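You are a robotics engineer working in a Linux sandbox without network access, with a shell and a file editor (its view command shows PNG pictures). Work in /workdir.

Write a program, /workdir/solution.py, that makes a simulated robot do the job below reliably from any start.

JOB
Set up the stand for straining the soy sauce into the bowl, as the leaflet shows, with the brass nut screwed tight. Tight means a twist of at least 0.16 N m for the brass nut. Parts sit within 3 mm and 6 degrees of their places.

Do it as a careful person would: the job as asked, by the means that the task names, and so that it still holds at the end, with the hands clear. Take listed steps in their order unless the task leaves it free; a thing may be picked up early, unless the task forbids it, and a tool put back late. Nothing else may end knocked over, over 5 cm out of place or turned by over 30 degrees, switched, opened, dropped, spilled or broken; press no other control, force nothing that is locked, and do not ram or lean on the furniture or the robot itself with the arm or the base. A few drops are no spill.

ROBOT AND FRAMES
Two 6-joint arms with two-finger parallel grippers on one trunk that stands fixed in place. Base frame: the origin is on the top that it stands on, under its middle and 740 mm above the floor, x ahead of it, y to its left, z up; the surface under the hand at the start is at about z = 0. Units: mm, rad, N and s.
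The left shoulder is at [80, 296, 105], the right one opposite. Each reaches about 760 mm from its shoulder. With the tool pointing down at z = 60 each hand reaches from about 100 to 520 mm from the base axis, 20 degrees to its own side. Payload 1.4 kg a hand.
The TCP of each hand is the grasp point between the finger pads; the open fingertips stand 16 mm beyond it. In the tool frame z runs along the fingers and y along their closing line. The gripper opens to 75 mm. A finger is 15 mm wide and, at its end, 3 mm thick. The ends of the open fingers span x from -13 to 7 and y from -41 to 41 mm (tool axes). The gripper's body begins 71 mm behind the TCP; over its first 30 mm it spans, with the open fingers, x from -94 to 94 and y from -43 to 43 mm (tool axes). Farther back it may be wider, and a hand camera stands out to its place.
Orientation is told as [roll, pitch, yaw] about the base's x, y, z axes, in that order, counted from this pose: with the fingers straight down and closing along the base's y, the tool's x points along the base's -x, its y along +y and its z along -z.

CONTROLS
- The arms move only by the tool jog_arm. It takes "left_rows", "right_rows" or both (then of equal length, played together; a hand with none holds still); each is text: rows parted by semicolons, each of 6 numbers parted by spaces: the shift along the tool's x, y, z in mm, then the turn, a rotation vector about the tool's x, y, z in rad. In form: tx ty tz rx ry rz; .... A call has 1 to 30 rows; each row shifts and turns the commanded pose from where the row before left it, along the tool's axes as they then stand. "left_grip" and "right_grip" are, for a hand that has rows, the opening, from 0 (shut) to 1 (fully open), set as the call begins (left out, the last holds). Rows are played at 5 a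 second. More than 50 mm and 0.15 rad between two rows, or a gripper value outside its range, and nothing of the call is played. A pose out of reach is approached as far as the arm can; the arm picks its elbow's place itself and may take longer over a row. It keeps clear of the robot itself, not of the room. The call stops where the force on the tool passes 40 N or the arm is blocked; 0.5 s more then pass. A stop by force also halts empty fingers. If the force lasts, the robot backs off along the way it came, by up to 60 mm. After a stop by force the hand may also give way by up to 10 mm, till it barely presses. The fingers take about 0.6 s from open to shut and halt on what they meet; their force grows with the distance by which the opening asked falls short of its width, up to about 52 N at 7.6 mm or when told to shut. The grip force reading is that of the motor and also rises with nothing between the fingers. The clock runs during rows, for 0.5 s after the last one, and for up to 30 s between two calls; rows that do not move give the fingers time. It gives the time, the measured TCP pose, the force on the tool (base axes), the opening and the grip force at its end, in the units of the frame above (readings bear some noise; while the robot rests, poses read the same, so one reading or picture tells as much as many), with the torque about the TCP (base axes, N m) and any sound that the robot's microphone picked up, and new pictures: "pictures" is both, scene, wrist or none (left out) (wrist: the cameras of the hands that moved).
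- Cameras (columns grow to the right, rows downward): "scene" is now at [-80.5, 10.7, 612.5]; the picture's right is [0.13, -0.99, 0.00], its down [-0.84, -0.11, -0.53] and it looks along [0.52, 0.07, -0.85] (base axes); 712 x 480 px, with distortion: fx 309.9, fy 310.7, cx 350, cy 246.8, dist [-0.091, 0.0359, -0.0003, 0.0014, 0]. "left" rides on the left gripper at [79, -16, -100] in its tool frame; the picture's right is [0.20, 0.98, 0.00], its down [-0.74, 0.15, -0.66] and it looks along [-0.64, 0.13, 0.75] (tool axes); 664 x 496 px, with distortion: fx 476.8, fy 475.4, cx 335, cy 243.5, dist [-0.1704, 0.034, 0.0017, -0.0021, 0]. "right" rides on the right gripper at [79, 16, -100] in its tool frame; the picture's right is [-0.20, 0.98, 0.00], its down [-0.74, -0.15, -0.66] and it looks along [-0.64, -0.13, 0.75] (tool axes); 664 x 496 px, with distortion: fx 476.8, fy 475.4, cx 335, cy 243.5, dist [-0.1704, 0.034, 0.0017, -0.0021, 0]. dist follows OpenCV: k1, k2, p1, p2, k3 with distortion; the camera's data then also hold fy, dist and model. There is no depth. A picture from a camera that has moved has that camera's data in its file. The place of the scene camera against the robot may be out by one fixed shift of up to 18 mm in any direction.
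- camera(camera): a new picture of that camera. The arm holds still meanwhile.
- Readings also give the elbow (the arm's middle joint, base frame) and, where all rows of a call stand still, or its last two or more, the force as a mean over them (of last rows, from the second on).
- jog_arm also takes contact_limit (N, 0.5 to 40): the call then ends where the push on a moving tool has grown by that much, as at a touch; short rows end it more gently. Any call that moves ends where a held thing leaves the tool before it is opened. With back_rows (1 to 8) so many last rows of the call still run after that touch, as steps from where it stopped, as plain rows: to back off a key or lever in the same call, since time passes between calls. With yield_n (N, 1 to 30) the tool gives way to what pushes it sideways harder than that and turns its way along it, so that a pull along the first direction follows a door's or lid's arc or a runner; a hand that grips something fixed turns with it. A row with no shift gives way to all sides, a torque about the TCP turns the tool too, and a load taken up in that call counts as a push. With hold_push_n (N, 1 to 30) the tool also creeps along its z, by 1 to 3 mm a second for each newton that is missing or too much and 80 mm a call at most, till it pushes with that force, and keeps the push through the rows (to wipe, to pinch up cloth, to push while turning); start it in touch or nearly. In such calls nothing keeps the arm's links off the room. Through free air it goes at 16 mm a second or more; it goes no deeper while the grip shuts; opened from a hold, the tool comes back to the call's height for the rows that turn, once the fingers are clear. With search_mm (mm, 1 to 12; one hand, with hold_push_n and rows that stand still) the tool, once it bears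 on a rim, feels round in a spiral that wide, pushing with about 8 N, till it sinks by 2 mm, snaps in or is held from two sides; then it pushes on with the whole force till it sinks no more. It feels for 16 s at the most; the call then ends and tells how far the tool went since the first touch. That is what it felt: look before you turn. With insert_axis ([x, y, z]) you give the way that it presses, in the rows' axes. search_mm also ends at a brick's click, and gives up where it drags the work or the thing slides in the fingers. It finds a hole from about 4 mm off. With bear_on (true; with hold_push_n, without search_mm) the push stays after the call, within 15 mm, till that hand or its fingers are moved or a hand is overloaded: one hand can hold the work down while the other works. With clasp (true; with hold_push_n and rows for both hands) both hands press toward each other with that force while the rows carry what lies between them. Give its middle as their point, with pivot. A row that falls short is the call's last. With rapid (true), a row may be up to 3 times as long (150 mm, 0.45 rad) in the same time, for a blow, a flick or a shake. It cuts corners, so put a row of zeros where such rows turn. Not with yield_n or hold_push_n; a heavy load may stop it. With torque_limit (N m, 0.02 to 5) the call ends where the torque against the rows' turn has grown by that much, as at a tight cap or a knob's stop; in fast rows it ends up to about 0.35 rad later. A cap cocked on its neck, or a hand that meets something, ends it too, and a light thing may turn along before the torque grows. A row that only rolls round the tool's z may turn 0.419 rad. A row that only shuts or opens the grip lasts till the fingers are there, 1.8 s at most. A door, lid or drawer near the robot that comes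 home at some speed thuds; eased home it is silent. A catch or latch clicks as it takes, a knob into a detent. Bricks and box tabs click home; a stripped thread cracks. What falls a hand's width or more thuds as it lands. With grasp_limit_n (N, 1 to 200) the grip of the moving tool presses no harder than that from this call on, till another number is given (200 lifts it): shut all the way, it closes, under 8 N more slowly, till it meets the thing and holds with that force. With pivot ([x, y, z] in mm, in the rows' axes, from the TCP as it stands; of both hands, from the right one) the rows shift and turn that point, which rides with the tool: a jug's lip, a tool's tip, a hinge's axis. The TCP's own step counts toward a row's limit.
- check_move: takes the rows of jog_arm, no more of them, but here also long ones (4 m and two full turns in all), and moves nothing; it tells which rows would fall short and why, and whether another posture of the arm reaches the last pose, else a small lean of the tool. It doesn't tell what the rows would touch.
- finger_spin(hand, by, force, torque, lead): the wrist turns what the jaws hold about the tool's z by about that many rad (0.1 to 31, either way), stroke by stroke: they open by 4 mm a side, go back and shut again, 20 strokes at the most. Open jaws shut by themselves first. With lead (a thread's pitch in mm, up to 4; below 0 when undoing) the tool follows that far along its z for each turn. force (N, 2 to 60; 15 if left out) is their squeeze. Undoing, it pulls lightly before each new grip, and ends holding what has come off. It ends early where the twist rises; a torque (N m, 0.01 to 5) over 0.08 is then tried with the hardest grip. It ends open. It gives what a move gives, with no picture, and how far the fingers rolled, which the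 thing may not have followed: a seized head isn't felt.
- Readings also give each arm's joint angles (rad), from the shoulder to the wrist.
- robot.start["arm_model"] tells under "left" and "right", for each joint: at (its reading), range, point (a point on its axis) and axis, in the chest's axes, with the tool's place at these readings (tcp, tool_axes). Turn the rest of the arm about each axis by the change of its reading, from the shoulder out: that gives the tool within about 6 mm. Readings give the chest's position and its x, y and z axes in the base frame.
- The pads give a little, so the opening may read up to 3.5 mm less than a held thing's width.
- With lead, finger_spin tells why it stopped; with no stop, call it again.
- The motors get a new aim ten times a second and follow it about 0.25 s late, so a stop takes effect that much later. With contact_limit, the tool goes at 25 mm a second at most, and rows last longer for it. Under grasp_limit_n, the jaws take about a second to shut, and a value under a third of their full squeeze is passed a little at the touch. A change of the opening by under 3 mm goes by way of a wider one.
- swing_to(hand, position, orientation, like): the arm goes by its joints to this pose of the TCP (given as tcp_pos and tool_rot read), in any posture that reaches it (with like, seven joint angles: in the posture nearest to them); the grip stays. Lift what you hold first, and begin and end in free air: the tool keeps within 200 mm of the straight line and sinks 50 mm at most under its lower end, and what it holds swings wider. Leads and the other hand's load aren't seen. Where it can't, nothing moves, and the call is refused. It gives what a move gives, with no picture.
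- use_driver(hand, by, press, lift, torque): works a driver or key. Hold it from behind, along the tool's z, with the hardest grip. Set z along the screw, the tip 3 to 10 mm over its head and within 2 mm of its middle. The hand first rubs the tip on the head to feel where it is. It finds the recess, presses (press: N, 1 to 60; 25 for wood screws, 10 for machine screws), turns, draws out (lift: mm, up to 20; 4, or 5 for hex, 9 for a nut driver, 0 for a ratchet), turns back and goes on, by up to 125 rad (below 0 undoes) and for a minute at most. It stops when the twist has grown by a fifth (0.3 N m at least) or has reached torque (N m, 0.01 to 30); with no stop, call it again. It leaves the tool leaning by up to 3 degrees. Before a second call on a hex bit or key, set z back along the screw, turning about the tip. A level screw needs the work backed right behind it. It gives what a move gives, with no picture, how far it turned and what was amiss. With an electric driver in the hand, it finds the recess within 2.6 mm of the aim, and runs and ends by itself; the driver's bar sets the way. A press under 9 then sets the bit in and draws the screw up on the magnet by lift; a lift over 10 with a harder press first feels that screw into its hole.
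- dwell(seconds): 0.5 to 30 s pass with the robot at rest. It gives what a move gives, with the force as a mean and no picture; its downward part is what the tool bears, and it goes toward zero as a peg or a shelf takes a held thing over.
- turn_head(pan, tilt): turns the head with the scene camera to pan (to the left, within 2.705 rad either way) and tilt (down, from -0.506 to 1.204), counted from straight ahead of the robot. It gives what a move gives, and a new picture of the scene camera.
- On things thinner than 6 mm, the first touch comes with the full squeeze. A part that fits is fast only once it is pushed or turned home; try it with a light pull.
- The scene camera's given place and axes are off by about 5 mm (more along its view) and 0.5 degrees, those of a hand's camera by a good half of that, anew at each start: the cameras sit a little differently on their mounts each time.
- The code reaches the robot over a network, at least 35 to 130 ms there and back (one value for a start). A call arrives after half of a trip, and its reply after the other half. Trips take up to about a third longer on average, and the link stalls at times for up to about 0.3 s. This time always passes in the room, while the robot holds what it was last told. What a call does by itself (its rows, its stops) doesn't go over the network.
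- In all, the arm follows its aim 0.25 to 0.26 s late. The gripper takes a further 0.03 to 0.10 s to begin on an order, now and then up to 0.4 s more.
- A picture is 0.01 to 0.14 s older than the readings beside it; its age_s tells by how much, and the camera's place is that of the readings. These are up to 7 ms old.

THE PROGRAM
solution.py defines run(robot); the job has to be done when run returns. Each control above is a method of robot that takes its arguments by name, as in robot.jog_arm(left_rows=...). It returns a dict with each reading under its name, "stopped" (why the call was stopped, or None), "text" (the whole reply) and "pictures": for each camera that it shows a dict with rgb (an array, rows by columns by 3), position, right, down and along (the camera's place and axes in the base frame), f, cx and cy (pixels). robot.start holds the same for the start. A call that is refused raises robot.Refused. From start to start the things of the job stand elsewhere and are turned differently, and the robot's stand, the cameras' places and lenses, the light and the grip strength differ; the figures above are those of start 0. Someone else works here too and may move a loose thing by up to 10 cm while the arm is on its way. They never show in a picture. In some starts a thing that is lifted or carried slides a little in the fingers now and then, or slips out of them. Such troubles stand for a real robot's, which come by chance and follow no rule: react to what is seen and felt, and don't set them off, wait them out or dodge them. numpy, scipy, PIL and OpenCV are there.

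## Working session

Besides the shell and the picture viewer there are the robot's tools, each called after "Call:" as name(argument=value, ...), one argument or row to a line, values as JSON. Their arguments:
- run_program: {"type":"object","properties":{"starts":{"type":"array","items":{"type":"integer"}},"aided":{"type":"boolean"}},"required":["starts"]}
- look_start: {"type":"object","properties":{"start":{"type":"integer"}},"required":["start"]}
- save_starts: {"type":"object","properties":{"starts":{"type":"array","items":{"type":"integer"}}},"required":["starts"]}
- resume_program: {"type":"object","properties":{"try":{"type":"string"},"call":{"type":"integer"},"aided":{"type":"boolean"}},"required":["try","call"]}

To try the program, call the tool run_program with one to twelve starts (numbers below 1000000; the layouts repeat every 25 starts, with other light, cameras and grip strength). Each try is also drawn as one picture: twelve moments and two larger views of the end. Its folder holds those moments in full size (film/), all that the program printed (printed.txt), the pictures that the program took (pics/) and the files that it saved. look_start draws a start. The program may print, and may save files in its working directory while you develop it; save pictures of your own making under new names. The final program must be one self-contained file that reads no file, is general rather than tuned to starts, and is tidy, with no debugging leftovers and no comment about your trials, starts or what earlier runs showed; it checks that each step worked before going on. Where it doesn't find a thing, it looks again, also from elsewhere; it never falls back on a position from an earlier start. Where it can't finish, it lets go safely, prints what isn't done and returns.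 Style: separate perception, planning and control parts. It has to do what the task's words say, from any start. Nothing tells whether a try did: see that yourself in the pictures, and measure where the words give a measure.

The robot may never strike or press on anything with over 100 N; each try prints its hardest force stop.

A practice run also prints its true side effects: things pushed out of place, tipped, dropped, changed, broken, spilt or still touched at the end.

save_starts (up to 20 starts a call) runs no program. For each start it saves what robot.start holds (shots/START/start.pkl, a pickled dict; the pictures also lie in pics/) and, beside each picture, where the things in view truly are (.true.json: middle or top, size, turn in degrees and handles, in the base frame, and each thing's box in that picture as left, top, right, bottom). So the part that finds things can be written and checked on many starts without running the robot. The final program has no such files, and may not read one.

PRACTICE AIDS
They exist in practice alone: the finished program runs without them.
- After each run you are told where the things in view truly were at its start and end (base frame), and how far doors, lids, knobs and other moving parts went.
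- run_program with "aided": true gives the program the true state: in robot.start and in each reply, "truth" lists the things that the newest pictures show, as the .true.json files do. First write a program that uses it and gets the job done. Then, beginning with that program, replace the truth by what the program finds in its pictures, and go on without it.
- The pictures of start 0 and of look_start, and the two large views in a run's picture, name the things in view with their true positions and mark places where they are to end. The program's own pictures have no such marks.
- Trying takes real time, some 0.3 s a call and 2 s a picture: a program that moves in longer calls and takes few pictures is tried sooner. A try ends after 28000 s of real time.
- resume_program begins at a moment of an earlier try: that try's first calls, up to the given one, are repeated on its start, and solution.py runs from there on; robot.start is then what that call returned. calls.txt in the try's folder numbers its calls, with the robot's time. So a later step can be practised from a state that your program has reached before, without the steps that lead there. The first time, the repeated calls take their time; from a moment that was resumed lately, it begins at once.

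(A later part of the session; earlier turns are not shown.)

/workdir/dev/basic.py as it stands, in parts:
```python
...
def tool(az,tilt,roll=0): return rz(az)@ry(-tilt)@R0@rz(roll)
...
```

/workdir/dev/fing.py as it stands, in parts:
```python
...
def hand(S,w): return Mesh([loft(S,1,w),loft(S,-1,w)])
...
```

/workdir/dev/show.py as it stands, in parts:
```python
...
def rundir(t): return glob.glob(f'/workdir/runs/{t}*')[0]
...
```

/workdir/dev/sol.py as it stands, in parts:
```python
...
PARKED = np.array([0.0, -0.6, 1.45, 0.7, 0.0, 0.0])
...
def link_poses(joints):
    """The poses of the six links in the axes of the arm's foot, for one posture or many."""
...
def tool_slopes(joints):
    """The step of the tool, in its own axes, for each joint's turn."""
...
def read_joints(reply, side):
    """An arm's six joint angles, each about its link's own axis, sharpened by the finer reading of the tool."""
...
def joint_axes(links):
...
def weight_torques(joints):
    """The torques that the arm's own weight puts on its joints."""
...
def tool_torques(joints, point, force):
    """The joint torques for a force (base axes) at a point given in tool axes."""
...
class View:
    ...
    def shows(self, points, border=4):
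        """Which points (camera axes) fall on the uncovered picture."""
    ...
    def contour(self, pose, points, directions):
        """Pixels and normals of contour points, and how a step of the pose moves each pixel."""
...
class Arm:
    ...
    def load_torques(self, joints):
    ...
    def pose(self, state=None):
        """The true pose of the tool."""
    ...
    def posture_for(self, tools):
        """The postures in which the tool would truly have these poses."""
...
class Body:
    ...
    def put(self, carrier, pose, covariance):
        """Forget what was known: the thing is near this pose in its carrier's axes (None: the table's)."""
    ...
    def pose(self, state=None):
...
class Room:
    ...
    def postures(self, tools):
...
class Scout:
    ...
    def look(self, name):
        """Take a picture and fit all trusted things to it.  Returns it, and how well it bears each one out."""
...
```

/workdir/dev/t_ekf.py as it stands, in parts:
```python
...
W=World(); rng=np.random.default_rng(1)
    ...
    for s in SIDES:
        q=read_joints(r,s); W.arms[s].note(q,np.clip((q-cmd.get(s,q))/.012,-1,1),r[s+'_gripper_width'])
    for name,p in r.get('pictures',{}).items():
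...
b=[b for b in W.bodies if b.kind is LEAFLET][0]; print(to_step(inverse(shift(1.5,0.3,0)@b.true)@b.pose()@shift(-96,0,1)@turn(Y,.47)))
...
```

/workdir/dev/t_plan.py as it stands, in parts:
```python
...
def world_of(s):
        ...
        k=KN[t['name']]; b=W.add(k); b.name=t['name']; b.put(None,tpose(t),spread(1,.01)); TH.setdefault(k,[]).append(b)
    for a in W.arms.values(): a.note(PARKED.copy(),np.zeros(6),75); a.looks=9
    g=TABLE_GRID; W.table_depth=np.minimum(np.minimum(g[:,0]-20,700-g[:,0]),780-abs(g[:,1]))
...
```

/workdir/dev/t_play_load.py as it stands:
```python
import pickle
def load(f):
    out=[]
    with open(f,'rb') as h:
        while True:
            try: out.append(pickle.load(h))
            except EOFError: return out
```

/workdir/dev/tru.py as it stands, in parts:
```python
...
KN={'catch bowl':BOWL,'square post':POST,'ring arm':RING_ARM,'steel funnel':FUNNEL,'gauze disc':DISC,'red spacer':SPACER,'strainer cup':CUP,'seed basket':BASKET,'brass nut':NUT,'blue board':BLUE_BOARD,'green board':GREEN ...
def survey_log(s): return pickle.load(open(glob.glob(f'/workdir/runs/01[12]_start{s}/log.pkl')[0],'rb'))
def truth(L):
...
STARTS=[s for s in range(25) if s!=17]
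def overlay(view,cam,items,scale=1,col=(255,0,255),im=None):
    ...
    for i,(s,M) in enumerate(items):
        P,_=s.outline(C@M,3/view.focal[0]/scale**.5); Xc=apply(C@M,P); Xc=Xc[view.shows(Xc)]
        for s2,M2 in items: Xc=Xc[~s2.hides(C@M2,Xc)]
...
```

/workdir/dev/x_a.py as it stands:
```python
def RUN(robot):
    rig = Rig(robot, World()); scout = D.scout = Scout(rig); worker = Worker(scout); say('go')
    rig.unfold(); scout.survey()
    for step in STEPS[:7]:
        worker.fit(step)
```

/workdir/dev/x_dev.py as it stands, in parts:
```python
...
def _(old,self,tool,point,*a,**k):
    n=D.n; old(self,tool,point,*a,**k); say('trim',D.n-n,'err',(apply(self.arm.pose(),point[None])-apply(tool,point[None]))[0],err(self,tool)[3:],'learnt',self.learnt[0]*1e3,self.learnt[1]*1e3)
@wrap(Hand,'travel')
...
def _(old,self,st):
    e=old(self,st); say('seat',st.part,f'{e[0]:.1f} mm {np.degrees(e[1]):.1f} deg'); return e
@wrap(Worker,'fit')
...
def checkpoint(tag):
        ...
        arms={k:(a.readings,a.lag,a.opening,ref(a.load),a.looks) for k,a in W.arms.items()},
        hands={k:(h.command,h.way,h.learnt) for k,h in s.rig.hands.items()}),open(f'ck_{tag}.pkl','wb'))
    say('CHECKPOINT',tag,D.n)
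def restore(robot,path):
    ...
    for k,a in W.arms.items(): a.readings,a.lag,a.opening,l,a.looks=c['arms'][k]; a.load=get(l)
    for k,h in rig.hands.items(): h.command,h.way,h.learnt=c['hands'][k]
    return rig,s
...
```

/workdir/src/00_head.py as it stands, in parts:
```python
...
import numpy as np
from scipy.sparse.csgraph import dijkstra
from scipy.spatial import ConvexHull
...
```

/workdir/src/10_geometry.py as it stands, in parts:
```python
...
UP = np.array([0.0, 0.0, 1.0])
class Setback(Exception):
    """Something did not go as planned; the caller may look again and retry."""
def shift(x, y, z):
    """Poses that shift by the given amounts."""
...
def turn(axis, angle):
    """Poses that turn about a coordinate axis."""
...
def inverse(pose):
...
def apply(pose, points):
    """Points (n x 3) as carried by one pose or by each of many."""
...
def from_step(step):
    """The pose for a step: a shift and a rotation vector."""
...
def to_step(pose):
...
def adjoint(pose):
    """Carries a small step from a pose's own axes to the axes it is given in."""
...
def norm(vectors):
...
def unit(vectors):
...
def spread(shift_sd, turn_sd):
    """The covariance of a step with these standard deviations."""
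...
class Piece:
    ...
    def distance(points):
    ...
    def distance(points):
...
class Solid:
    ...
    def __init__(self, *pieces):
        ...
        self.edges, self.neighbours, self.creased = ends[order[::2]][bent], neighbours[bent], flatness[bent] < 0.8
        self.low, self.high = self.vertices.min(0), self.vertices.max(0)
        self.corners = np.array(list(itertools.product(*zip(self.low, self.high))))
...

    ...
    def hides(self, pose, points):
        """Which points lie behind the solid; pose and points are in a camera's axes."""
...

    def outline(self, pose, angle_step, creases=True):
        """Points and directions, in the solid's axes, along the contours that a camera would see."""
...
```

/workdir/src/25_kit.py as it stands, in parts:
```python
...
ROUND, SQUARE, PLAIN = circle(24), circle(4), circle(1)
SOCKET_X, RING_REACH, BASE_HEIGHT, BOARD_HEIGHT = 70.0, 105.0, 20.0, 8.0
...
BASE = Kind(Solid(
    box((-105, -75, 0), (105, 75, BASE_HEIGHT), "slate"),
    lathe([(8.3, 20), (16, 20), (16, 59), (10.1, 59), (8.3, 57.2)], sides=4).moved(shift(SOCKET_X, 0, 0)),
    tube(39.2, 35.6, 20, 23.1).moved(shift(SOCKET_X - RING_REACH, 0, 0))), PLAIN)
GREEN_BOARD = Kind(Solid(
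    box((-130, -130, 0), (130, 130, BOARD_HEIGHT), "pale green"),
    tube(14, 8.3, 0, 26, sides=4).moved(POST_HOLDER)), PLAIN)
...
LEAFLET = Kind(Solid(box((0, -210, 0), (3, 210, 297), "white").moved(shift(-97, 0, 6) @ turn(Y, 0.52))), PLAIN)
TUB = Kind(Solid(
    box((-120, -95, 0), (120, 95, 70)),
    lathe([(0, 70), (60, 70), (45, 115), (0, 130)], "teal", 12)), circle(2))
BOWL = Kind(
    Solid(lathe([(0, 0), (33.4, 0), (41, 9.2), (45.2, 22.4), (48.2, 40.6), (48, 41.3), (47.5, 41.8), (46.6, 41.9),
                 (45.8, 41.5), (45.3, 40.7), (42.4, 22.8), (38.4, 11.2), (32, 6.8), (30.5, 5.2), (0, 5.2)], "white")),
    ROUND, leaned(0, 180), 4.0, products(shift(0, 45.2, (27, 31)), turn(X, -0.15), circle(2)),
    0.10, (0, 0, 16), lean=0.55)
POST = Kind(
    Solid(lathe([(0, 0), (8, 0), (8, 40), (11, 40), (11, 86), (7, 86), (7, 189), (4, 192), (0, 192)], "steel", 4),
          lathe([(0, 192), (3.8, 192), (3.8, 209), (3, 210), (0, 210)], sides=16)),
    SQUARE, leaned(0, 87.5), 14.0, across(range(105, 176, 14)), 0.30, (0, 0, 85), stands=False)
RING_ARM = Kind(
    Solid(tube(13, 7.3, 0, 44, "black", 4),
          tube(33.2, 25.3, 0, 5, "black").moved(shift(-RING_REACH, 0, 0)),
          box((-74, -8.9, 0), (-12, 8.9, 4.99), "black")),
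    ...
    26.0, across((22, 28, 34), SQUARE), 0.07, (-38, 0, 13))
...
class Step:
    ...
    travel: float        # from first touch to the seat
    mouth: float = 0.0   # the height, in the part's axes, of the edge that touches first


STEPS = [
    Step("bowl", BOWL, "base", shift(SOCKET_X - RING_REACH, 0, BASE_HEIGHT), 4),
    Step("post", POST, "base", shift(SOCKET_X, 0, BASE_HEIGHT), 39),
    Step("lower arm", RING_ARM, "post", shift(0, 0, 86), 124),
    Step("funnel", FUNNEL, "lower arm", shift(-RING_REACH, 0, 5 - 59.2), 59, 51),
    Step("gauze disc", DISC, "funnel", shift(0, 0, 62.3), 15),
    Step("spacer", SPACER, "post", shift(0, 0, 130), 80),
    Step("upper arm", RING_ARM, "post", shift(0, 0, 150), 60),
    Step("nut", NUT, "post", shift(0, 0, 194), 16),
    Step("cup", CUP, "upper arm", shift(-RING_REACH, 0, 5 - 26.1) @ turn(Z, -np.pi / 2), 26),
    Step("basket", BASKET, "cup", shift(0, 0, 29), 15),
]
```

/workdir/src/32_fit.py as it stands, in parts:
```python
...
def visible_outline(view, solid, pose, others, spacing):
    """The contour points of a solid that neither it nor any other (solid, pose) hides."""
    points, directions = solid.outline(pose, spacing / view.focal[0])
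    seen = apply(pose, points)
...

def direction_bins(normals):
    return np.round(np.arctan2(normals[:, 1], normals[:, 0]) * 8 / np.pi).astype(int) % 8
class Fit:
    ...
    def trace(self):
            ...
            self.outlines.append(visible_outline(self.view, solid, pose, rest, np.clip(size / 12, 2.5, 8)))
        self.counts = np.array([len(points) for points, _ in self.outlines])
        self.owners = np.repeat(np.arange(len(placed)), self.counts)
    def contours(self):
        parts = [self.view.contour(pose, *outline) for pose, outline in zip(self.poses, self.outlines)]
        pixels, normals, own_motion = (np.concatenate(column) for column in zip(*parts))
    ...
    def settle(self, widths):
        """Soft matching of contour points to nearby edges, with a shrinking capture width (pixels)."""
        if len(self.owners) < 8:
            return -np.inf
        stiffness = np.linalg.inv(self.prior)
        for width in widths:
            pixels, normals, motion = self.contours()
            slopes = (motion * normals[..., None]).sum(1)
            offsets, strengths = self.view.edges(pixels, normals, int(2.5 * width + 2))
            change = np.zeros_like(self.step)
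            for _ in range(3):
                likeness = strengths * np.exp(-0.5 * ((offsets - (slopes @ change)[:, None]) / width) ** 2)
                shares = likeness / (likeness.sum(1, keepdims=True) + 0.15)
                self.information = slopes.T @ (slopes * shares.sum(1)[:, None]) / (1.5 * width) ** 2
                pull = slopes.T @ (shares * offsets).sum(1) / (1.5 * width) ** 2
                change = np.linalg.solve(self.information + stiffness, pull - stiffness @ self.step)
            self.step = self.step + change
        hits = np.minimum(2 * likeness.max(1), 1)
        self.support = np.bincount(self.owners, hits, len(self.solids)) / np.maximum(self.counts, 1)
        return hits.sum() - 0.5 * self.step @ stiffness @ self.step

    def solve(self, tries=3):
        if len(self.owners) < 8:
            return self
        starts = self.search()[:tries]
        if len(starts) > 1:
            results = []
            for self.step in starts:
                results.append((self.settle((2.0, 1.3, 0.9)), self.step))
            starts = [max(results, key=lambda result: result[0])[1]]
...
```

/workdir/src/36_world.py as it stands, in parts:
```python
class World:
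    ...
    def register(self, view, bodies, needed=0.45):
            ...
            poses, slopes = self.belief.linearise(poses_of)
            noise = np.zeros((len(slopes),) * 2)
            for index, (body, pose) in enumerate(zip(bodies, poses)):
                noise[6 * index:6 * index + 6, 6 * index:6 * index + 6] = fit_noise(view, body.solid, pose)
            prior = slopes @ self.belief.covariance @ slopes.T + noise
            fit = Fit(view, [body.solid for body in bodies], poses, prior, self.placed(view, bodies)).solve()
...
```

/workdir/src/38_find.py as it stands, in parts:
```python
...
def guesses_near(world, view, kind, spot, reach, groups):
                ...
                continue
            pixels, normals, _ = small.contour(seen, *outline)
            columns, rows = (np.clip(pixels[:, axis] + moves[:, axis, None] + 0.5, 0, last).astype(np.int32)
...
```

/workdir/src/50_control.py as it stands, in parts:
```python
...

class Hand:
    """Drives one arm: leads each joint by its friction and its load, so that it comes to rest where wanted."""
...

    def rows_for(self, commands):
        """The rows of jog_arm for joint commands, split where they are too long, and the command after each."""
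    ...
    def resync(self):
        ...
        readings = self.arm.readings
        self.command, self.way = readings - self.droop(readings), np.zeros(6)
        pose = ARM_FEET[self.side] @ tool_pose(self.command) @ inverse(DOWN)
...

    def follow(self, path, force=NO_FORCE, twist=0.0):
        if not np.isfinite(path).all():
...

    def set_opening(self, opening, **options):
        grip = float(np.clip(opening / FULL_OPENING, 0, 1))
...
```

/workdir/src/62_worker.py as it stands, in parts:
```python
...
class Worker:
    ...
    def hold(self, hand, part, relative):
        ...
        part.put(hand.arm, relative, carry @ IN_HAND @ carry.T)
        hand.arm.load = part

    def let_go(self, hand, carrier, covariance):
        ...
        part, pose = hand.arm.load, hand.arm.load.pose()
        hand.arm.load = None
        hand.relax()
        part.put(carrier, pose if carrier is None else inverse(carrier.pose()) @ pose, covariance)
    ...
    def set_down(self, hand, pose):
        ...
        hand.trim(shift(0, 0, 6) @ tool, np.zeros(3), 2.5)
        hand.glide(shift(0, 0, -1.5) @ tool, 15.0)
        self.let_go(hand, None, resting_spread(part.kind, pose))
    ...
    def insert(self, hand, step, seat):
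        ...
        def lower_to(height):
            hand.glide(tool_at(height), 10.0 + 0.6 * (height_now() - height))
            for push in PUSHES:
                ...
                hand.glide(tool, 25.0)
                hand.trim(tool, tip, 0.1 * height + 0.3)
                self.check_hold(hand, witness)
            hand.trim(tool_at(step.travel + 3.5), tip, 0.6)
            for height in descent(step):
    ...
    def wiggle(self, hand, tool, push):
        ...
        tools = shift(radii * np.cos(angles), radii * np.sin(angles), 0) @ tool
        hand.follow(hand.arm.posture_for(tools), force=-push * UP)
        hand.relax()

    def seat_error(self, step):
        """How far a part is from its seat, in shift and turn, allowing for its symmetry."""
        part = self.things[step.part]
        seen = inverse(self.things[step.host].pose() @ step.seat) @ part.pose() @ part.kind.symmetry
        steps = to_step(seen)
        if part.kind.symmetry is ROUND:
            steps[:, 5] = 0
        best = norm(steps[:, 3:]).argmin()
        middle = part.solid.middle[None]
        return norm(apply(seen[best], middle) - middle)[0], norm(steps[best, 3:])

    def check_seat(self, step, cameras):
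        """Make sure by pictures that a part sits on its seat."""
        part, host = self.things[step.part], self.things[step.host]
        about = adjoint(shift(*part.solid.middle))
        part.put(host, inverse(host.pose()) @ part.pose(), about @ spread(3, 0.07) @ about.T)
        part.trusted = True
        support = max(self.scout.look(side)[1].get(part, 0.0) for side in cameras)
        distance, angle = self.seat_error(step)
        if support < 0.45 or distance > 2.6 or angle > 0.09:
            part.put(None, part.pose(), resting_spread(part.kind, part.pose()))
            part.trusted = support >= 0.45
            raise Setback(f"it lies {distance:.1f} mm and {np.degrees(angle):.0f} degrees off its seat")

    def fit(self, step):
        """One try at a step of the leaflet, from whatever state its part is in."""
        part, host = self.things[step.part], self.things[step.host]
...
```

View /workdir/view/m1.png

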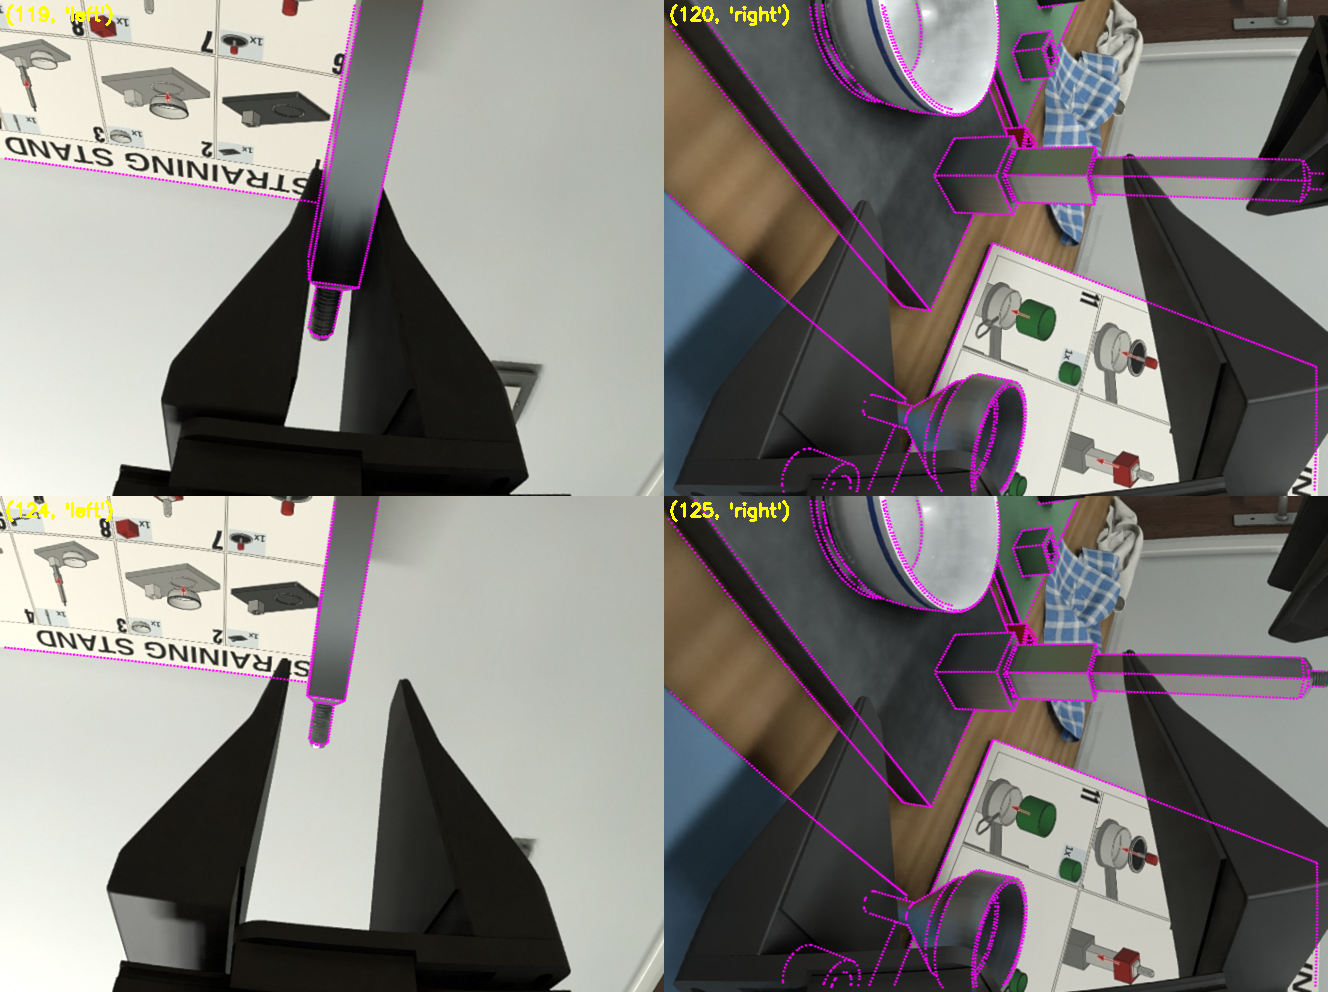

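```bash
cd /workdir/dev && tail -12 /tmp/plan.txt | cut -c1-150; cat > calls.py <<'EOF'
from show import *
run=rundir(sys.argv[1]); R=[r for r in load(run+'/rec.pkl') if r['k']=='call']; side=sys.argv[2]; a,b=int(sys.argv[3]),int(sys.argv[4])
np.set_printoptions(precision=1,linewidth=200,formatter={'float':lambda x:f'{x:6.1f}'}); q0=None
for r in R:
    if a<=r['n']<=b and r['control']!='camera':
        q=read_joints(r['rep'],side); q0=q if q0 is None else q0
        print(r['n'],'cmd',(r['cmd'][side]-q0)*1e3,'read',(q-q0)*1e3,'lag',(q-r['cmd'][side])*1e3,r['rep'][side+'_force'])
print(weight_torques(q0))
EOF
python3 calls.py 015_start0 left 86 123
```

```text
  basket     1.2s [30, 26]  r lean 42 tcp [-4.  4. 36.] gap 12/7 az 60 q [ 0.93  0.25  1.19  0.95  0.08 -0.09] r23 wit 0.7 d275 el25 x80 r2 back2
Traceback (most recent call last):
  File "/workdir/dev/t_plan.py", line 16, in <module>
    W,TH=world_of(s); N={'base':TH[BASE][0]}; print('== layout',s,N['base'].pose()[:2,3])
                                ~~^^^^^^
KeyError: Kind(solid=<sol.Solid object at 0x7f6232ddc7d0>, symmetry=array([[[ 1., -0.,  0.,  0.],
        [ 0.,  1.,  0.,  0.],
        [ 0.,  0.,  1.,  0.],
        [ 0.,  0.,  0.,  1.]]]), rests=(array([[1., 0., 0., 0.],
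       [0., 1., 0., 0.],
       [0., 0., 1., 0.],
       [0., 0., 0., 1.]]),), width=0.0, pinches=None, mass=0.0, balance=(0, 0, 0), stands=True, lean=3.141592653589793)
86 cmd [   2.3  -21.0  -34.1   -7.9    2.0  -11.3] read [   0.0    0.0    0.0    0.0    0.0    0.0] lag [  -2.3   21.0   34.1    7.9   -2.0   11.3] [-0.3, -1.3, -5.0]
88 cmd [-555.5  243.0 -299.5   11.5  566.4 -170.4] read [-546.0  233.1 -263.2   59.1  546.6 -157.0] lag [   9.5   -9.8   36.3   47.6  -19.7   13.5] [-3.9, 5.2, -4.6]
90 cmd [-555.5  243.0 -299.5   11.5  566.4 -170.4] read [-546.5  233.2 -264.2   58.0  551.8 -158.8] lag [   9.0   -9.8   35.3   46.5  -14.5   11.6] [-3.2, 5.8, -3.8]
91 cmd [-555.5  243.0 -299.5   11.5  566.4 -170.4] read [-547.4  233.9 -266.8   58.0  551.8 -158.8] lag [   8.2   -9.1   32.7   46.4  -14.5   11.6] [-3.0, 4.2, -4.5]
93 cmd [-556.6  255.6 -315.4  115.5  536.8 -196.2] read [-548.4  244.1 -279.3  117.2  537.8 -183.1] lag [   8.2  -11.5   36.1    1.7    1.1   13.0] [-2.6, 4.6, -5.7]
94 cmd [-558.0  261.4 -268.3  130.5  534.0 -196.5] read [-548.6  249.2 -275.7  132.8  533.9 -184.8] lag [   9.4  -12.2   -7.4    2.3   -0.1   11.7] [0.2, 0.0, 0.3]
95 cmd [-559.4  263.7 -265.7  134.7  534.2 -168.0] read [-551.2  252.4 -267.6  135.6  534.3 -174.7] lag [   8.2  -11.3   -1.9    0.9    0.1   -6.8] [0.0, -0.1, 1.2]
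96 cmd [-559.0  263.7 -311.2  136.9  534.1 -196.8] read [-551.5  255.8 -285.1  150.0  533.9 -186.8] lag [   7.5   -7.9   26.1   13.1   -0.2   10.1] [-2.6, 4.9, -3.9]
97 cmd [-539.1  216.5 -266.2   60.9  534.1 -171.2] read [-544.3  245.7 -274.3  106.7  533.0 -178.2] lag [  -5.3   29.1   -8.1   45.7   -1.1   -6.9] [3.3, -5.0, 0.9]
100 cmd [-541.7  263.9 -253.5  115.0  566.4 -171.0] read [-546.2  251.7 -257.0  113.8  549.9 -171.0] lag [  -4.5  -12.2   -3.5   -1.2  -16.5    0.0] [-0.2, -0.4, 1.4]
101 cmd [-541.4  266.2 -290.5  123.5  535.2 -196.6] read [-545.8  256.7 -259.9  133.9  541.0 -183.0] lag [  -4.3   -9.4   30.6   10.4    5.8   13.6] [-4.1, 4.3, -5.3]
102 cmd [-541.4  219.2 -291.1   48.3  532.0 -197.4] read [-544.4  241.8 -260.5   99.5  536.1 -189.9] lag [  -3.0   22.6   30.6   51.2    4.1    7.6] [-0.1, 0.2, -3.1]
103 cmd [-560.3  267.4 -291.4  123.6  532.0 -177.7] read [-553.6  257.2 -261.8  126.0  538.3 -182.8] lag [   6.8  -10.2   29.6    2.5    6.3   -5.0] [-3.0, 4.7, -4.0]
104 cmd [-542.2  227.2 -255.7  123.8  530.4 -176.7] read [-546.3  254.6 -259.9  125.8  532.5 -179.8] lag [  -4.1   27.4   -4.2    2.0    2.1   -3.1] [2.7, -4.6, 0.6]
107 cmd [-543.5  267.4 -253.0   58.4  558.0 -168.5] read [-548.3  256.0 -254.5  103.2  535.8 -173.0] lag [  -4.9  -11.4   -1.5   44.8  -22.1   -4.5] [-0.9, 0.0, 1.8]
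108 cmd [-541.3  267.2 -289.2  115.8  560.1 -187.0] read [-547.4  257.6 -254.7  103.0  543.3 -174.5] lag [  -6.1   -9.6   34.5  -12.8  -16.7   12.5] [-2.7, 2.0, -2.8]
109 cmd [-539.5  228.3 -291.8  127.2  532.7 -190.3] read [-545.5  253.0 -256.8  127.9  533.5 -177.9] lag [  -6.0   24.7   35.0    0.7    0.8   12.4] [-0.5, -0.4, -4.6]
110 cmd [-539.0  266.0 -292.8   70.6  556.5 -191.3] read [-546.5  254.9 -258.4  117.1  539.7 -181.9] lag [  -7.6  -11.1   34.4   46.5  -16.8    9.4] [-4.8, 2.4, -3.7]
111 cmd [-539.1  270.4 -214.1   24.6  556.5 -172.4] read [-544.6  255.6 -219.5   64.6  546.6 -171.2] lag [  -5.5  -14.9   -5.4   40.0   -9.9    1.3] [-1.5, -0.7, 2.7]
112 cmd [-538.8  244.3 -216.2   84.6  523.2 -172.4] read [-543.8  268.2 -221.2  115.4  522.1 -189.9] lag [  -5.1   23.9   -5.0   30.8   -1.2  -17.5] [3.4, -5.5, 1.3]
113 cmd [-547.1  261.3 -237.8   94.5  532.5 -196.1] read [-547.0  268.2 -221.4  115.2  524.0 -192.0] lag [   0.1    6.9   16.4   20.7   -8.5    4.1] [-0.1, 0.6, -2.8]
116 cmd [-531.4  304.6 -172.5   22.1  515.1 -228.7] read [-535.1  288.5 -178.6   60.6  517.2 -209.9] lag [  -3.8  -16.1   -6.0   38.5    2.1   18.9] [1.2, -1.0, 1.8]
117 cmd [-530.9  276.6 -172.9   79.6  503.0 -209.8] read [-533.2  293.2 -186.6   89.1  508.3 -219.7] lag [  -2.3   16.6  -13.7    9.5    5.4   -9.9] [4.1, -4.6, 2.2]
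118 cmd [-534.7  285.9 -202.9   68.9  518.9 -225.9] read [-535.0  292.6 -185.7   88.4  510.0 -222.0] lag [  -0.2    6.7   17.2   19.5   -9.0    4.0] [-0.4, 1.6, -3.4]
121 cmd [-535.1  299.8 -186.4  115.1  506.7 -225.7] read [-534.6  292.8 -184.9   87.0  509.9 -219.5] lag [   0.6   -7.0    1.5  -28.1    3.2    6.2] [0.2, 0.6, -0.6]
122 cmd [-535.1  299.8 -186.4  115.1  506.7 -225.7] read [-535.1  292.6 -185.5   92.6  509.9 -219.6] lag [   0.0   -7.2    1.0  -22.5    3.2    6.1] [-0.2, 0.1, 0.6]
123 cmd [-654.8  157.0 -129.3  275.1  616.5 -301.2] read [-643.5  172.1 -146.6  260.1  598.9 -289.7] lag [  11.3   15.1  -17.3  -15.0  -17.6   11.5] [4.5, -3.4, 2.1]
[   0.0    3.9    6.4    1.6   -0.0    0.0]
```

```bash
cd /workdir/dev && python3 - <<'EOF'
from tru import *
for s in STARTS:
    L=survey_log(s); names={t['name'] for e in L for t in e['rep'].get('truth',[])}
    print(s,'missing',[k for k in KN if k not in names],'other',[n for n in names if n not in KN], sum(t['name']=='ring arm' for t in truth(L)))
EOF
```

```text
0 missing [] other ['teal t-shirt', 'blue straining cloth'] 2
1 missing [] other ['teal t-shirt'] 2
2 missing [] other ['teal t-shirt'] 2
3 missing ['slate base'] other ['teal t-shirt', 'blue straining cloth'] 2
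4 missing ['slate base'] other ['teal t-shirt', 'blue straining cloth'] 2
5 missing [] other ['teal t-shirt'] 2
6 missing ['washing tub'] other ['blue straining cloth', 'white muslin'] 2
7 missing [] other ['teal t-shirt'] 2
8 missing ['washing tub'] other ['blue straining cloth', 'white muslin'] 2
9 missing ['slate base'] other ['teal t-shirt', 'blue straining cloth'] 2
10 missing ['slate base'] other ['teal t-shirt', 'blue straining cloth'] 2
11 missing ['washing tub'] other ['blue straining cloth', 'white muslin'] 2
12 missing [] other ['teal t-shirt', 'blue straining cloth'] 2
13 missing ['slate base'] other ['teal t-shirt', 'blue straining cloth'] 2
14 missing ['straining stand leaflet'] other ['teal t-shirt', 'blue straining cloth', 'white muslin'] 2
15 missing [] other ['teal t-shirt', 'blue straining cloth'] 2
16 missing ['slate base'] other ['teal t-shirt', 'blue straining cloth'] 2
18 missing [] other ['teal t-shirt', 'blue straining cloth'] 2
19 missing ['straining stand leaflet'] other ['teal t-shirt', 'blue straining cloth', 'white muslin'] 2
20 missing [] other ['teal t-shirt'] 2
21 missing ['washing tub'] other ['blue straining cloth', 'white muslin'] 2
22 missing [] other ['teal t-shirt'] 2
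23 missing ['slate base'] other ['teal t-shirt', 'blue straining cloth'] 2
24 missing ['slate base'] other ['teal t-shirt', 'blue straining cloth'] 2
```

```bash
cd /workdir && cat > dev/ed.py <<'EOF'
def sub(f,a,b):
    f='/workdir/'+f; s=open(f).read(); assert a in s,(f,a); open(f,'w').write(s.replace(a,b,1))
def cut(f,a,b,new):
    f='/workdir/'+f; s=open(f).read(); i=s.index(a); j=s.index(b,i) if b else len(s); open(f,'w').write(s[:i]+new+s[j:])
EOF
cd dev && python3 - <<'EOF'
from ed import *
f='src/10_geometry.py'
sub(f,'''        self.low, self.high = self.vertices.min(0)''','''        self.outward = self.normals[self.neighbours].sum(1) / np.maximum(1 + flatness[bent], 0.7)[:, None]
        self.low, self.high = self.vertices.min(0)''')
cut(f,'    def outline(self',None,'''    def outline(self, pose, angle_step):
        """Points along the contours that a camera would see, with the ways along and outward; in the solid's axes."""
        facing = self.facing(inverse(pose)[:3, 3])[self.neighbours]
        shown = (facing[:, 0] != facing[:, 1]) | (self.creased & facing[:, 0])
        edges = self.edges[shown]
        ends = apply(pose, self.vertices)[edges]
        middles = ends.mean(1)
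        lengths = norm(np.cross(ends[:, 1] - ends[:, 0], unit(middles))) / np.maximum(norm(middles), 60) / angle_step
        total = np.cumsum(lengths)
        marks = np.arange(0.5, lengths.sum())
        index = np.searchsorted(total, marks)
        start, end = self.vertices[edges[index, 0]], self.vertices[edges[index, 1]]
        points = end - (end - start) * ((total[index] - marks) / lengths[index])[:, None]
        return points, unit(end - start), self.outward[shown][index]
''')
f='src/32_fit.py'
cut(f,'    points, directions = solid.outline','def direction_bins','''    outline = solid.outline(pose, spacing / view.focal[0])
    seen = apply(pose, outline[0])
    keep = view.shows(seen)
    for blocker, place in [(solid, pose), *others]:
        keep[keep] = ~blocker.hides(place, seen[keep])
    return [column[keep] for column in outline]


''')
sub(f,"[len(points) for points, _ in self.outlines]","[len(outline[0]) for outline in self.outlines]")
sub(f,"self.view.contour(pose, *outline) for","self.view.contour(pose, *outline[:2]) for")
cut(f,'''        """Soft matching of''','        hits = ','''        """Soft matching of contour points to nearby edges, with a shrinking capture width (pixels).

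        Each solid may seem a little fatter or thinner than it is, so that thin things tell little of their distance.
        """
        if len(self.owners) < 8:
            return -np.inf
        size, stiffness = len(self.step), np.linalg.inv(self.prior)
        outward = np.vstack([outline[2] for outline in self.outlines])
        ranges = np.array([norm(apply(pose, solid.middle[None])[0]) for solid, pose in zip(self.solids, self.start)])
        firmness = np.diag(np.hypot(0.08, 0.2 * ranges / self.view.focal[0]) ** -2)
        for width in widths:
            pixels, normals, motion = self.contours()
            slopes = (motion * normals[..., None]).sum(1)
            swelling = (slopes.reshape(len(slopes), -1, 6)[..., :3] * outward[:, None]).sum(2)
            slopes = np.c_[slopes, swelling]
            offsets, strengths = self.view.edges(pixels, normals, int(2.5 * width + 2))
            change = np.zeros(slopes.shape[1])
            for _ in range(3):
                likeness = strengths * np.exp(-0.5 * ((offsets - (slopes @ change)[:, None]) / width) ** 2)
                shares = likeness / (likeness.sum(1, keepdims=True) + 0.15)
                normal = slopes.T @ (slopes * shares.sum(1)[:, None]) / (1.5 * width) ** 2
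                pull = slopes.T @ (shares * offsets).sum(1) / (1.5 * width) ** 2
                pull[:size] -= stiffness @ self.step
                change = np.linalg.solve(normal + block_diag(stiffness, firmness), pull)
            self.step = self.step + change[:size]
        shared = normal[:size, size:]
        self.information = normal[:size, :size] - shared @ np.linalg.solve(normal[size:, size:] + firmness, shared.T)
''')
sub('src/38_find.py',"small.contour(seen, *outline)","small.contour(seen, *outline[:2])")
sub('src/00_head.py',"from scipy.sparse.csgraph","from scipy.linalg import block_diag\nfrom scipy.sparse.csgraph")
cut('src/36_world.py',"            noise = np.zeros((len(slopes),) * 2)","            prior = slopes","            noise = block_diag(*[fit_noise(view, body.solid, pose) for body, pose in zip(bodies, poses)])\n")
sub('dev/tru.py',"P,_=s.outline(C@M,3/view.focal[0]/scale**.5)","P=s.outline(C@M,3/view.focal[0]/scale**.5)[0]")
sub('dev/t_plan.py',"    for a in W.arms.values(): a.note(PARKED.copy(),np.zeros(6),75); a.looks","""    gb=TH[GREEN_BOARD][0].pose()[:3,3]
    for k,o in ((BASE,(-5,-250)),(LEAFLET,(255,-440)),(TUB,(80,-760))):
        if k not in TH: b=W.add(k); b.put(None,shift(gb[0]+o[0],gb[1]+o[1],0),spread(1,.01)); TH[k]=[b]
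    for a in W.arms.values(): a.note(PARKED.copy(),np.zeros(6),75); a.looks""")

f='src/25_kit.py'
sub(f,"0.30, (0, 0, 85)","0.12, (0, 0, 85)")
sub(f,"    mouth: float = 0.0 ","    play: tuple          # how far it may sit off its seat: sideways, in tilt and in heading\n    mouth: float = 0.0 ")
cut(f,'STEPS = [',None,'''STEPS = [
    Step("bowl", BOWL, "base", shift(SOCKET_X - RING_REACH, 0, BASE_HEIGHT), 4, (2.2, 0.005, 0.1)),
    Step("post", POST, "base", shift(SOCKET_X, 0, BASE_HEIGHT), 39, (0.3, 0.012, 0.03)),
    Step("lower arm", RING_ARM, "post", shift(0, 0, 86), 124, (0.3, 0.012, 0.04)),
    Step("funnel", FUNNEL, "lower arm", shift(-RING_REACH, 0, 5 - 59.2), 59, (0.9, 0.01, 0.1), 51),
    Step("gauze disc", DISC, "funnel", shift(0, 0, 62.3), 15, (1.5, 0.01, 0.1)),
    Step("spacer", SPACER, "post", shift(0, 0, 130), 80, (0.4, 0.01, 0.05)),
    Step("upper arm", RING_ARM, "post", shift(0, 0, 150), 60, (0.3, 0.012, 0.04)),
    Step("nut", NUT, "post", shift(0, 0, 194), 16, (0.4, 0.02, 0.1)),
    Step("cup", CUP, "upper arm", shift(-RING_REACH, 0, 5 - 26.1) @ turn(Z, -np.pi / 2), 26, (1.0, 0.01, 0.05)),
    Step("basket", BASKET, "cup", shift(0, 0, 29), 15, (1.9, 0.01, 0.1)),
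]
''')

f='src/50_control.py'
cut(f,'class Hand:','    def rows_for','''class Leads:
    """Learns for each joint by how much its command must lead: a steady bias, and a factor on its friction."""
    SCATTER = 0.0035

    def __init__(self):
        self.mean = np.tile([0.0, 1.0], (6, 1))
        self.covariance = np.tile(np.diag([0.004, 0.2]) ** 2, (6, 1, 1))

    def loosen(self, bias, factor):
        self.covariance[:, 0, 0] += np.square(bias)
        self.covariance[:, 1, 1] += factor ** 2

    def learn(self, rubbing, short):
        """Take in how far each joint fell short after moving against a signed friction (0 if it stood)."""
        slopes = np.c_[rubbing != 0, rubbing]
        shared = np.einsum("jab,jb->ja", self.covariance, slopes)
        gains = shared / ((shared * slopes).sum(1) + self.SCATTER ** 2)[:, None]
        self.mean += gains * np.clip(short, -0.04, 0.04)[:, None]
        self.mean[:, 1] = np.clip(self.mean[:, 1], 0.4, 2.0)
        self.covariance -= gains[:, :, None] * shared[:, None]


class Hand:
    """Drives one arm: leads each joint by its friction and its load, so that it comes to rest where wanted."""

    def __init__(self, rig, arm):
        self.rig, self.arm, self.side = rig, arm, arm.side
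        self.command = read_joints(rig.reply, self.side)
        self.way = np.zeros(6)   # the direction in which each joint last moved
        self.leads = Leads()

    def note(self, reply):
        readings = read_joints(reply, self.side)
        lag = (self.neutral(readings) - self.command) / (self.friction(readings) * self.leads.mean[:, 1])
        self.arm.note(readings, np.clip(lag, -1, 1), reply[self.side + "_gripper_width"])

    def friction(self, joints):
        return DRY_FRICTION + LOAD_FRICTION * abs(weight_torques(joints) + self.arm.load_torques(joints))

    def neutral(self, joints):
        """The commands that just bear the weights in some postures."""
        return joints - SAG * weight_torques(joints) - self.arm.load_torques(joints) / STIFFNESS + self.leads.mean[:, 0]

    def led(self, path, ways):
        """The commands that bring the joints to some postures, moving in the given directions."""
        return self.neutral(path) + ways * (self.friction(path) * self.leads.mean[:, 1] + self.arm.play)

    def take_load(self, body):
        """Reckon with a held thing's weight from now on, or with none."""
        before = self.arm.load_torques(self.arm.posture)
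        self.arm.load = body
        self.leads.mean[:, 0] *= body is not None
        self.leads.loosen(0.4 * abs(self.arm.load_torques(self.arm.posture) - before) / STIFFNESS, 0.0)

''')
sub(f,"self.command, self.way = readings - self.droop(readings), np.zeros(6)","self.command, self.way = self.neutral(readings), np.zeros(6)")
cut(f,'    def follow(self','    def set_opening','''    def follow(self, path, force=NO_FORCE, twist=0.0, free=True):
        """Follow postures, one a row, pushing with a force and a twist about the vertical; free: touching nothing."""
        if not np.isfinite(path).all():
            raise Setback(f"the {self.side} arm cannot reach so far")
        marks, ways = self.arm.posture, []
        for posture in path:
            moving = abs(posture - marks) > 0.0012
            self.way, marks = np.where(moving, np.sign(posture - marks), self.way), np.where(moving, posture, marks)
            ways.append(self.way)
        moved = marks != self.arm.posture
        torques = tool_torques(path, np.zeros(3), force) + twist * joint_axes(link_poses(path))[..., 2]
        self.leads.loosen(0.001 + 0.003 * min(abs(path[-1] - self.arm.posture).max(), 1), 0.03)
        self.send(self.led(path, np.array(ways)) + torques / STIFFNESS)
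        if free:
            self.leads.learn(moved * self.way * self.friction(path[-1]), path[-1] - self.arm.posture)

    def travel(self, corners):
        """Go through free air by some postures."""
        self.follow(paced(corners, 0.5 if self.arm.load else 0.8))

    def glide(self, tool, speed=40.0, force=NO_FORCE, free=True):
        """Go straight to a pose of the tool, at so many mm a second."""
        start = self.arm.pose()
        size = norm(to_step(inverse(start) @ tool).reshape(2, 3)) @ (1, 120)
        path = self.arm.posture_for(between(start, tool, 1 + int(5 * size / speed)))
        self.follow(np.vstack([path, path[-1]]), force, free=free)

    def trim(self, tool, point, tolerance, tries=4):
        """Bring a point that rides with the tool to where it is at a pose, moving as few joints as will do it."""
        subsets = np.array(list(itertools.product((0, 1), repeat=6)))
        weights = np.diag([1, 1, 0.4, 50, 50, 50]) @ block_diag(tool[:3, :3], tool[:3, :3]) @ adjoint(shift(*-point))
        for _ in range(tries):
            posture = self.arm.posture
            error, slopes = weights @ to_step(inverse(self.arm.pose()) @ tool), weights @ tool_slopes(posture)
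            changes = np.linalg.pinv(slopes * subsets[:, None]) @ error
            risks = norm(changes @ slopes.T - error) ** 2 + subsets @ norm(0.002 * slopes.T) ** 2
            if norm(error) < tolerance or risks.argmin() == 0:
                return
            chosen, change = subsets[risks.argmin()] > 0, changes[risks.argmin()]
            self.way = np.where(chosen, np.sign(change), self.way)
            self.leads.loosen(0.002 * chosen, 0.02)
            self.send(np.tile(np.where(chosen, self.led(posture + change, self.way), self.command), (2, 1)))
            self.leads.learn(chosen * self.way * self.friction(posture), posture + change - self.arm.posture)

    def relax(self):
        """Take the strain out of the joints, leaving the tool where it is."""
        self.way = np.zeros(6)
        self.send(self.neutral(self.arm.posture)[None])

''')
f='src/62_worker.py'
sub(f,"        hand.arm.load = part\n","        if hand.arm.load is not part:\n            hand.take_load(part)\n")
sub(f,"        hand.arm.load = None\n","        hand.take_load(None)\n")
sub(f,"hand.glide(shift(0, 0, -1.5) @ tool, 15.0)","hand.glide(shift(0, 0, -1.5) @ tool, 15.0, free=False)")
sub(f,"10.0 + 0.6 * (height_now() - height))","10.0 + 0.6 * abs(height_now() - height), free=False)")
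sub(f,"force=-push * UP)","force=-push * UP, free=False)")
sub(f,"0.1 * height + 0.3)","0.1 * height + 0.5)")
sub(f,"tip, 0.6)","tip, 0.7)")
cut(f,"    def seat_error","    def fit(self",'''    def seat_error(self, step):
        """The step from a part's seat to where it is, about the edge that bears; its symmetry is allowed for."""
        part, bearing = self.things[step.part], shift(0, 0, step.mouth)
        seen = inverse(self.things[step.host].pose() @ step.seat @ bearing) @ part.pose() @ part.kind.symmetry @ bearing
        errors = to_step(seen)
        error = errors[norm(errors[:, 3:]).argmin()]
        return error * (1, 1, 1, 1, 1, part.kind.symmetry is not ROUND)

    def check_seat(self, step, cameras):
        """Make sure by pictures that a part sits on its seat, and from then on believe it held there."""
        part, host = self.things[step.part], self.things[step.host]
        about = adjoint(shift(0, 0, step.mouth))
        part.put(host, inverse(host.pose()) @ part.pose(), about @ spread(3, 0.07) @ about.T)
        part.trusted = True
        support = max(self.scout.look(side)[1].get(part, 0.0) for side in cameras)
        error, (side_play, tilt_play, heading_play) = self.seat_error(step), step.play
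        if (support < 0.45 or norm(error[:2]) > side_play + 3.5 or abs(error[2]) > 2.0
                or norm(error[3:5]) > 0.07 or abs(error[5]) > 0.085):
            part.put(None, part.pose(), resting_spread(part.kind, part.pose()))
            part.trusted = support >= 0.45
            raise Setback(f"it lies {norm(error[:3]):.1f} mm and {np.degrees(norm(error[3:])):.0f} degrees off its seat")
        limits = np.array([side_play, side_play, 0.2, tilt_play, tilt_play, heading_play])
        part.put(host, step.seat @ from_step(np.clip(error, -limits, limits) * (0.5, 0.5, 0, 0.5, 0.5, 1)),
                 about @ spread(0.7 * limits[:3], 0.7 * limits[3:]) @ about.T)

''')
f='dev/x_dev.py'
sub(f,"'learnt',self.learnt[0]*1e3,self.learnt[1]*1e3)","'bias',self.leads.mean[:,0]*1e3,'f',np.round(self.leads.mean[:,1],2).tolist())")
sub(f,"f'{e[0]:.1f} mm {np.degrees(e[1]):.1f} deg')","e*[1,1,1,1e3,1e3,1e3])")
sub(f,"(h.command,h.way,h.learnt)","(h.command,h.way,h.leads.mean,h.leads.covariance)")
sub(f,"h.command,h.way,h.learnt=c['hands'][k]","h.command,h.way,h.leads.mean,h.leads.covariance=c['hands'][k]")
EOF
cd .. && python3 build.py dev/x_dev.py dev/x_a.py; cd dev; (OMP_NUM_THREADS=1 python3 t_plan.py 2 3 4 5 6 7 8 9 10 11 12 13 14 15 16 18 19 20 21 22 23 24 > /tmp/plan.txt 2>&1 &) ; sed -i "s/W.arms\[s\].note(q,np.clip((q-cmd.get(s,q))\/.012,-1,1)/W.arms[s].note(q,np.clip((q-cmd.get(s,q))\/.012,-1,1)/" t_ekf.py; OMP_NUM_THREADS=1 python3 t_ekf.py | tail -32 | cut -c1-150
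```

```text
100 scene [ 0.261 -0.206 -0.143 -0.151 -0.276  0.212] 0.04 0.61 bowl:0.78 arm:0.72 disc:0.36 spac:0.52 arm:0.76 cup:0.62 nut:0.74 boar:0.97 boar:0.79 
100 left [ 0.047 -0.136  0.734  1.312  2.922 -0.664] 0.04 0.18 bowl:0.74 cup:0.66 |
101 scene [ 0.078 -0.213 -0.067 -0.257 -0.087  0.068] 0.04 0.57 bowl:0.80 arm:0.73 disc:0.38 arm:0.74 cup:0.60 nut:0.74 boar:0.97 boar:0.87 base:0.86 
101 left [ 0.06   0.113  0.024 -1.38   0.416  0.007] 0.04 0.12 bask:0.82 leaf:0.43 |
catch bowl [1.24  0.731 0.845] [-0.01   0.013  0.039]
square post [1.669 0.614 0.865] [ 0.001 -0.    -0.007]
ring arm [2.413 1.569 0.628] [0.002 0.092 0.003]
steel funnel [ 1.157 -0.183  0.8  ] [-0.013  0.003  0.101]
gauze disc [ 0.606 -1.752  0.297] [-0.004  0.005 -0.013]
red spacer [2.051 0.772 0.375] [ 0.002 -0.008  0.004]
ring arm [1.319 0.887 0.832] [ 0.     0.004 -0.001]
strainer cup [ 0.924 -0.436  0.74 ] [-0.012 -0.005 -0.006]
seed basket [ 0.091 -0.919  1.129] [ 0.002  0.01  -0.027]
brass nut [1.574 1.17  0.21 ] [-0.006 -0.004 -0.064]
blue board [ 0.699 -0.19   0.025] [-0.003 -0.001 -0.003]
green board [ 1.853  0.643 -0.077] [ 0.002 -0.001 -0.001]
washing tub [-4.573  4.132  0.053] [ 0.001 -0.    -0.031]
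slate base [ 1.429  0.518 -0.304] [-0.     0.002 -0.002]
straining stand leaflet [ 3.617  0.057 -1.577] [0.005 0.006 0.004]
left
  [-11.869  -1.554   0.308   2.033  -5.616   0.177]
  [  0.832  -6.141  -6.235 -58.387  -1.586  44.542]
  [4.653 0.099 0.607 0.933 3.127 3.503]
  [0.    0.854 1.097 6.803 8.421 2.937]
  [-2.106  1.378 -1.267 -0.275 -0.112  2.842]
right
  [  0.914   2.678   1.421  -1.693 -22.848   4.044]
  [  6.179  12.224   7.127 -12.856 -45.354   4.461]
  [5.365 1.454 0.746 1.018 3.397 2.534]
  [0.    0.534 1.002 8.865 5.294 3.101]
  [ 0.604 -0.288  0.899 -0.656  3.143  2.042]
[-94.644   0.08   -0.15    0.004   0.476   0.006]
```

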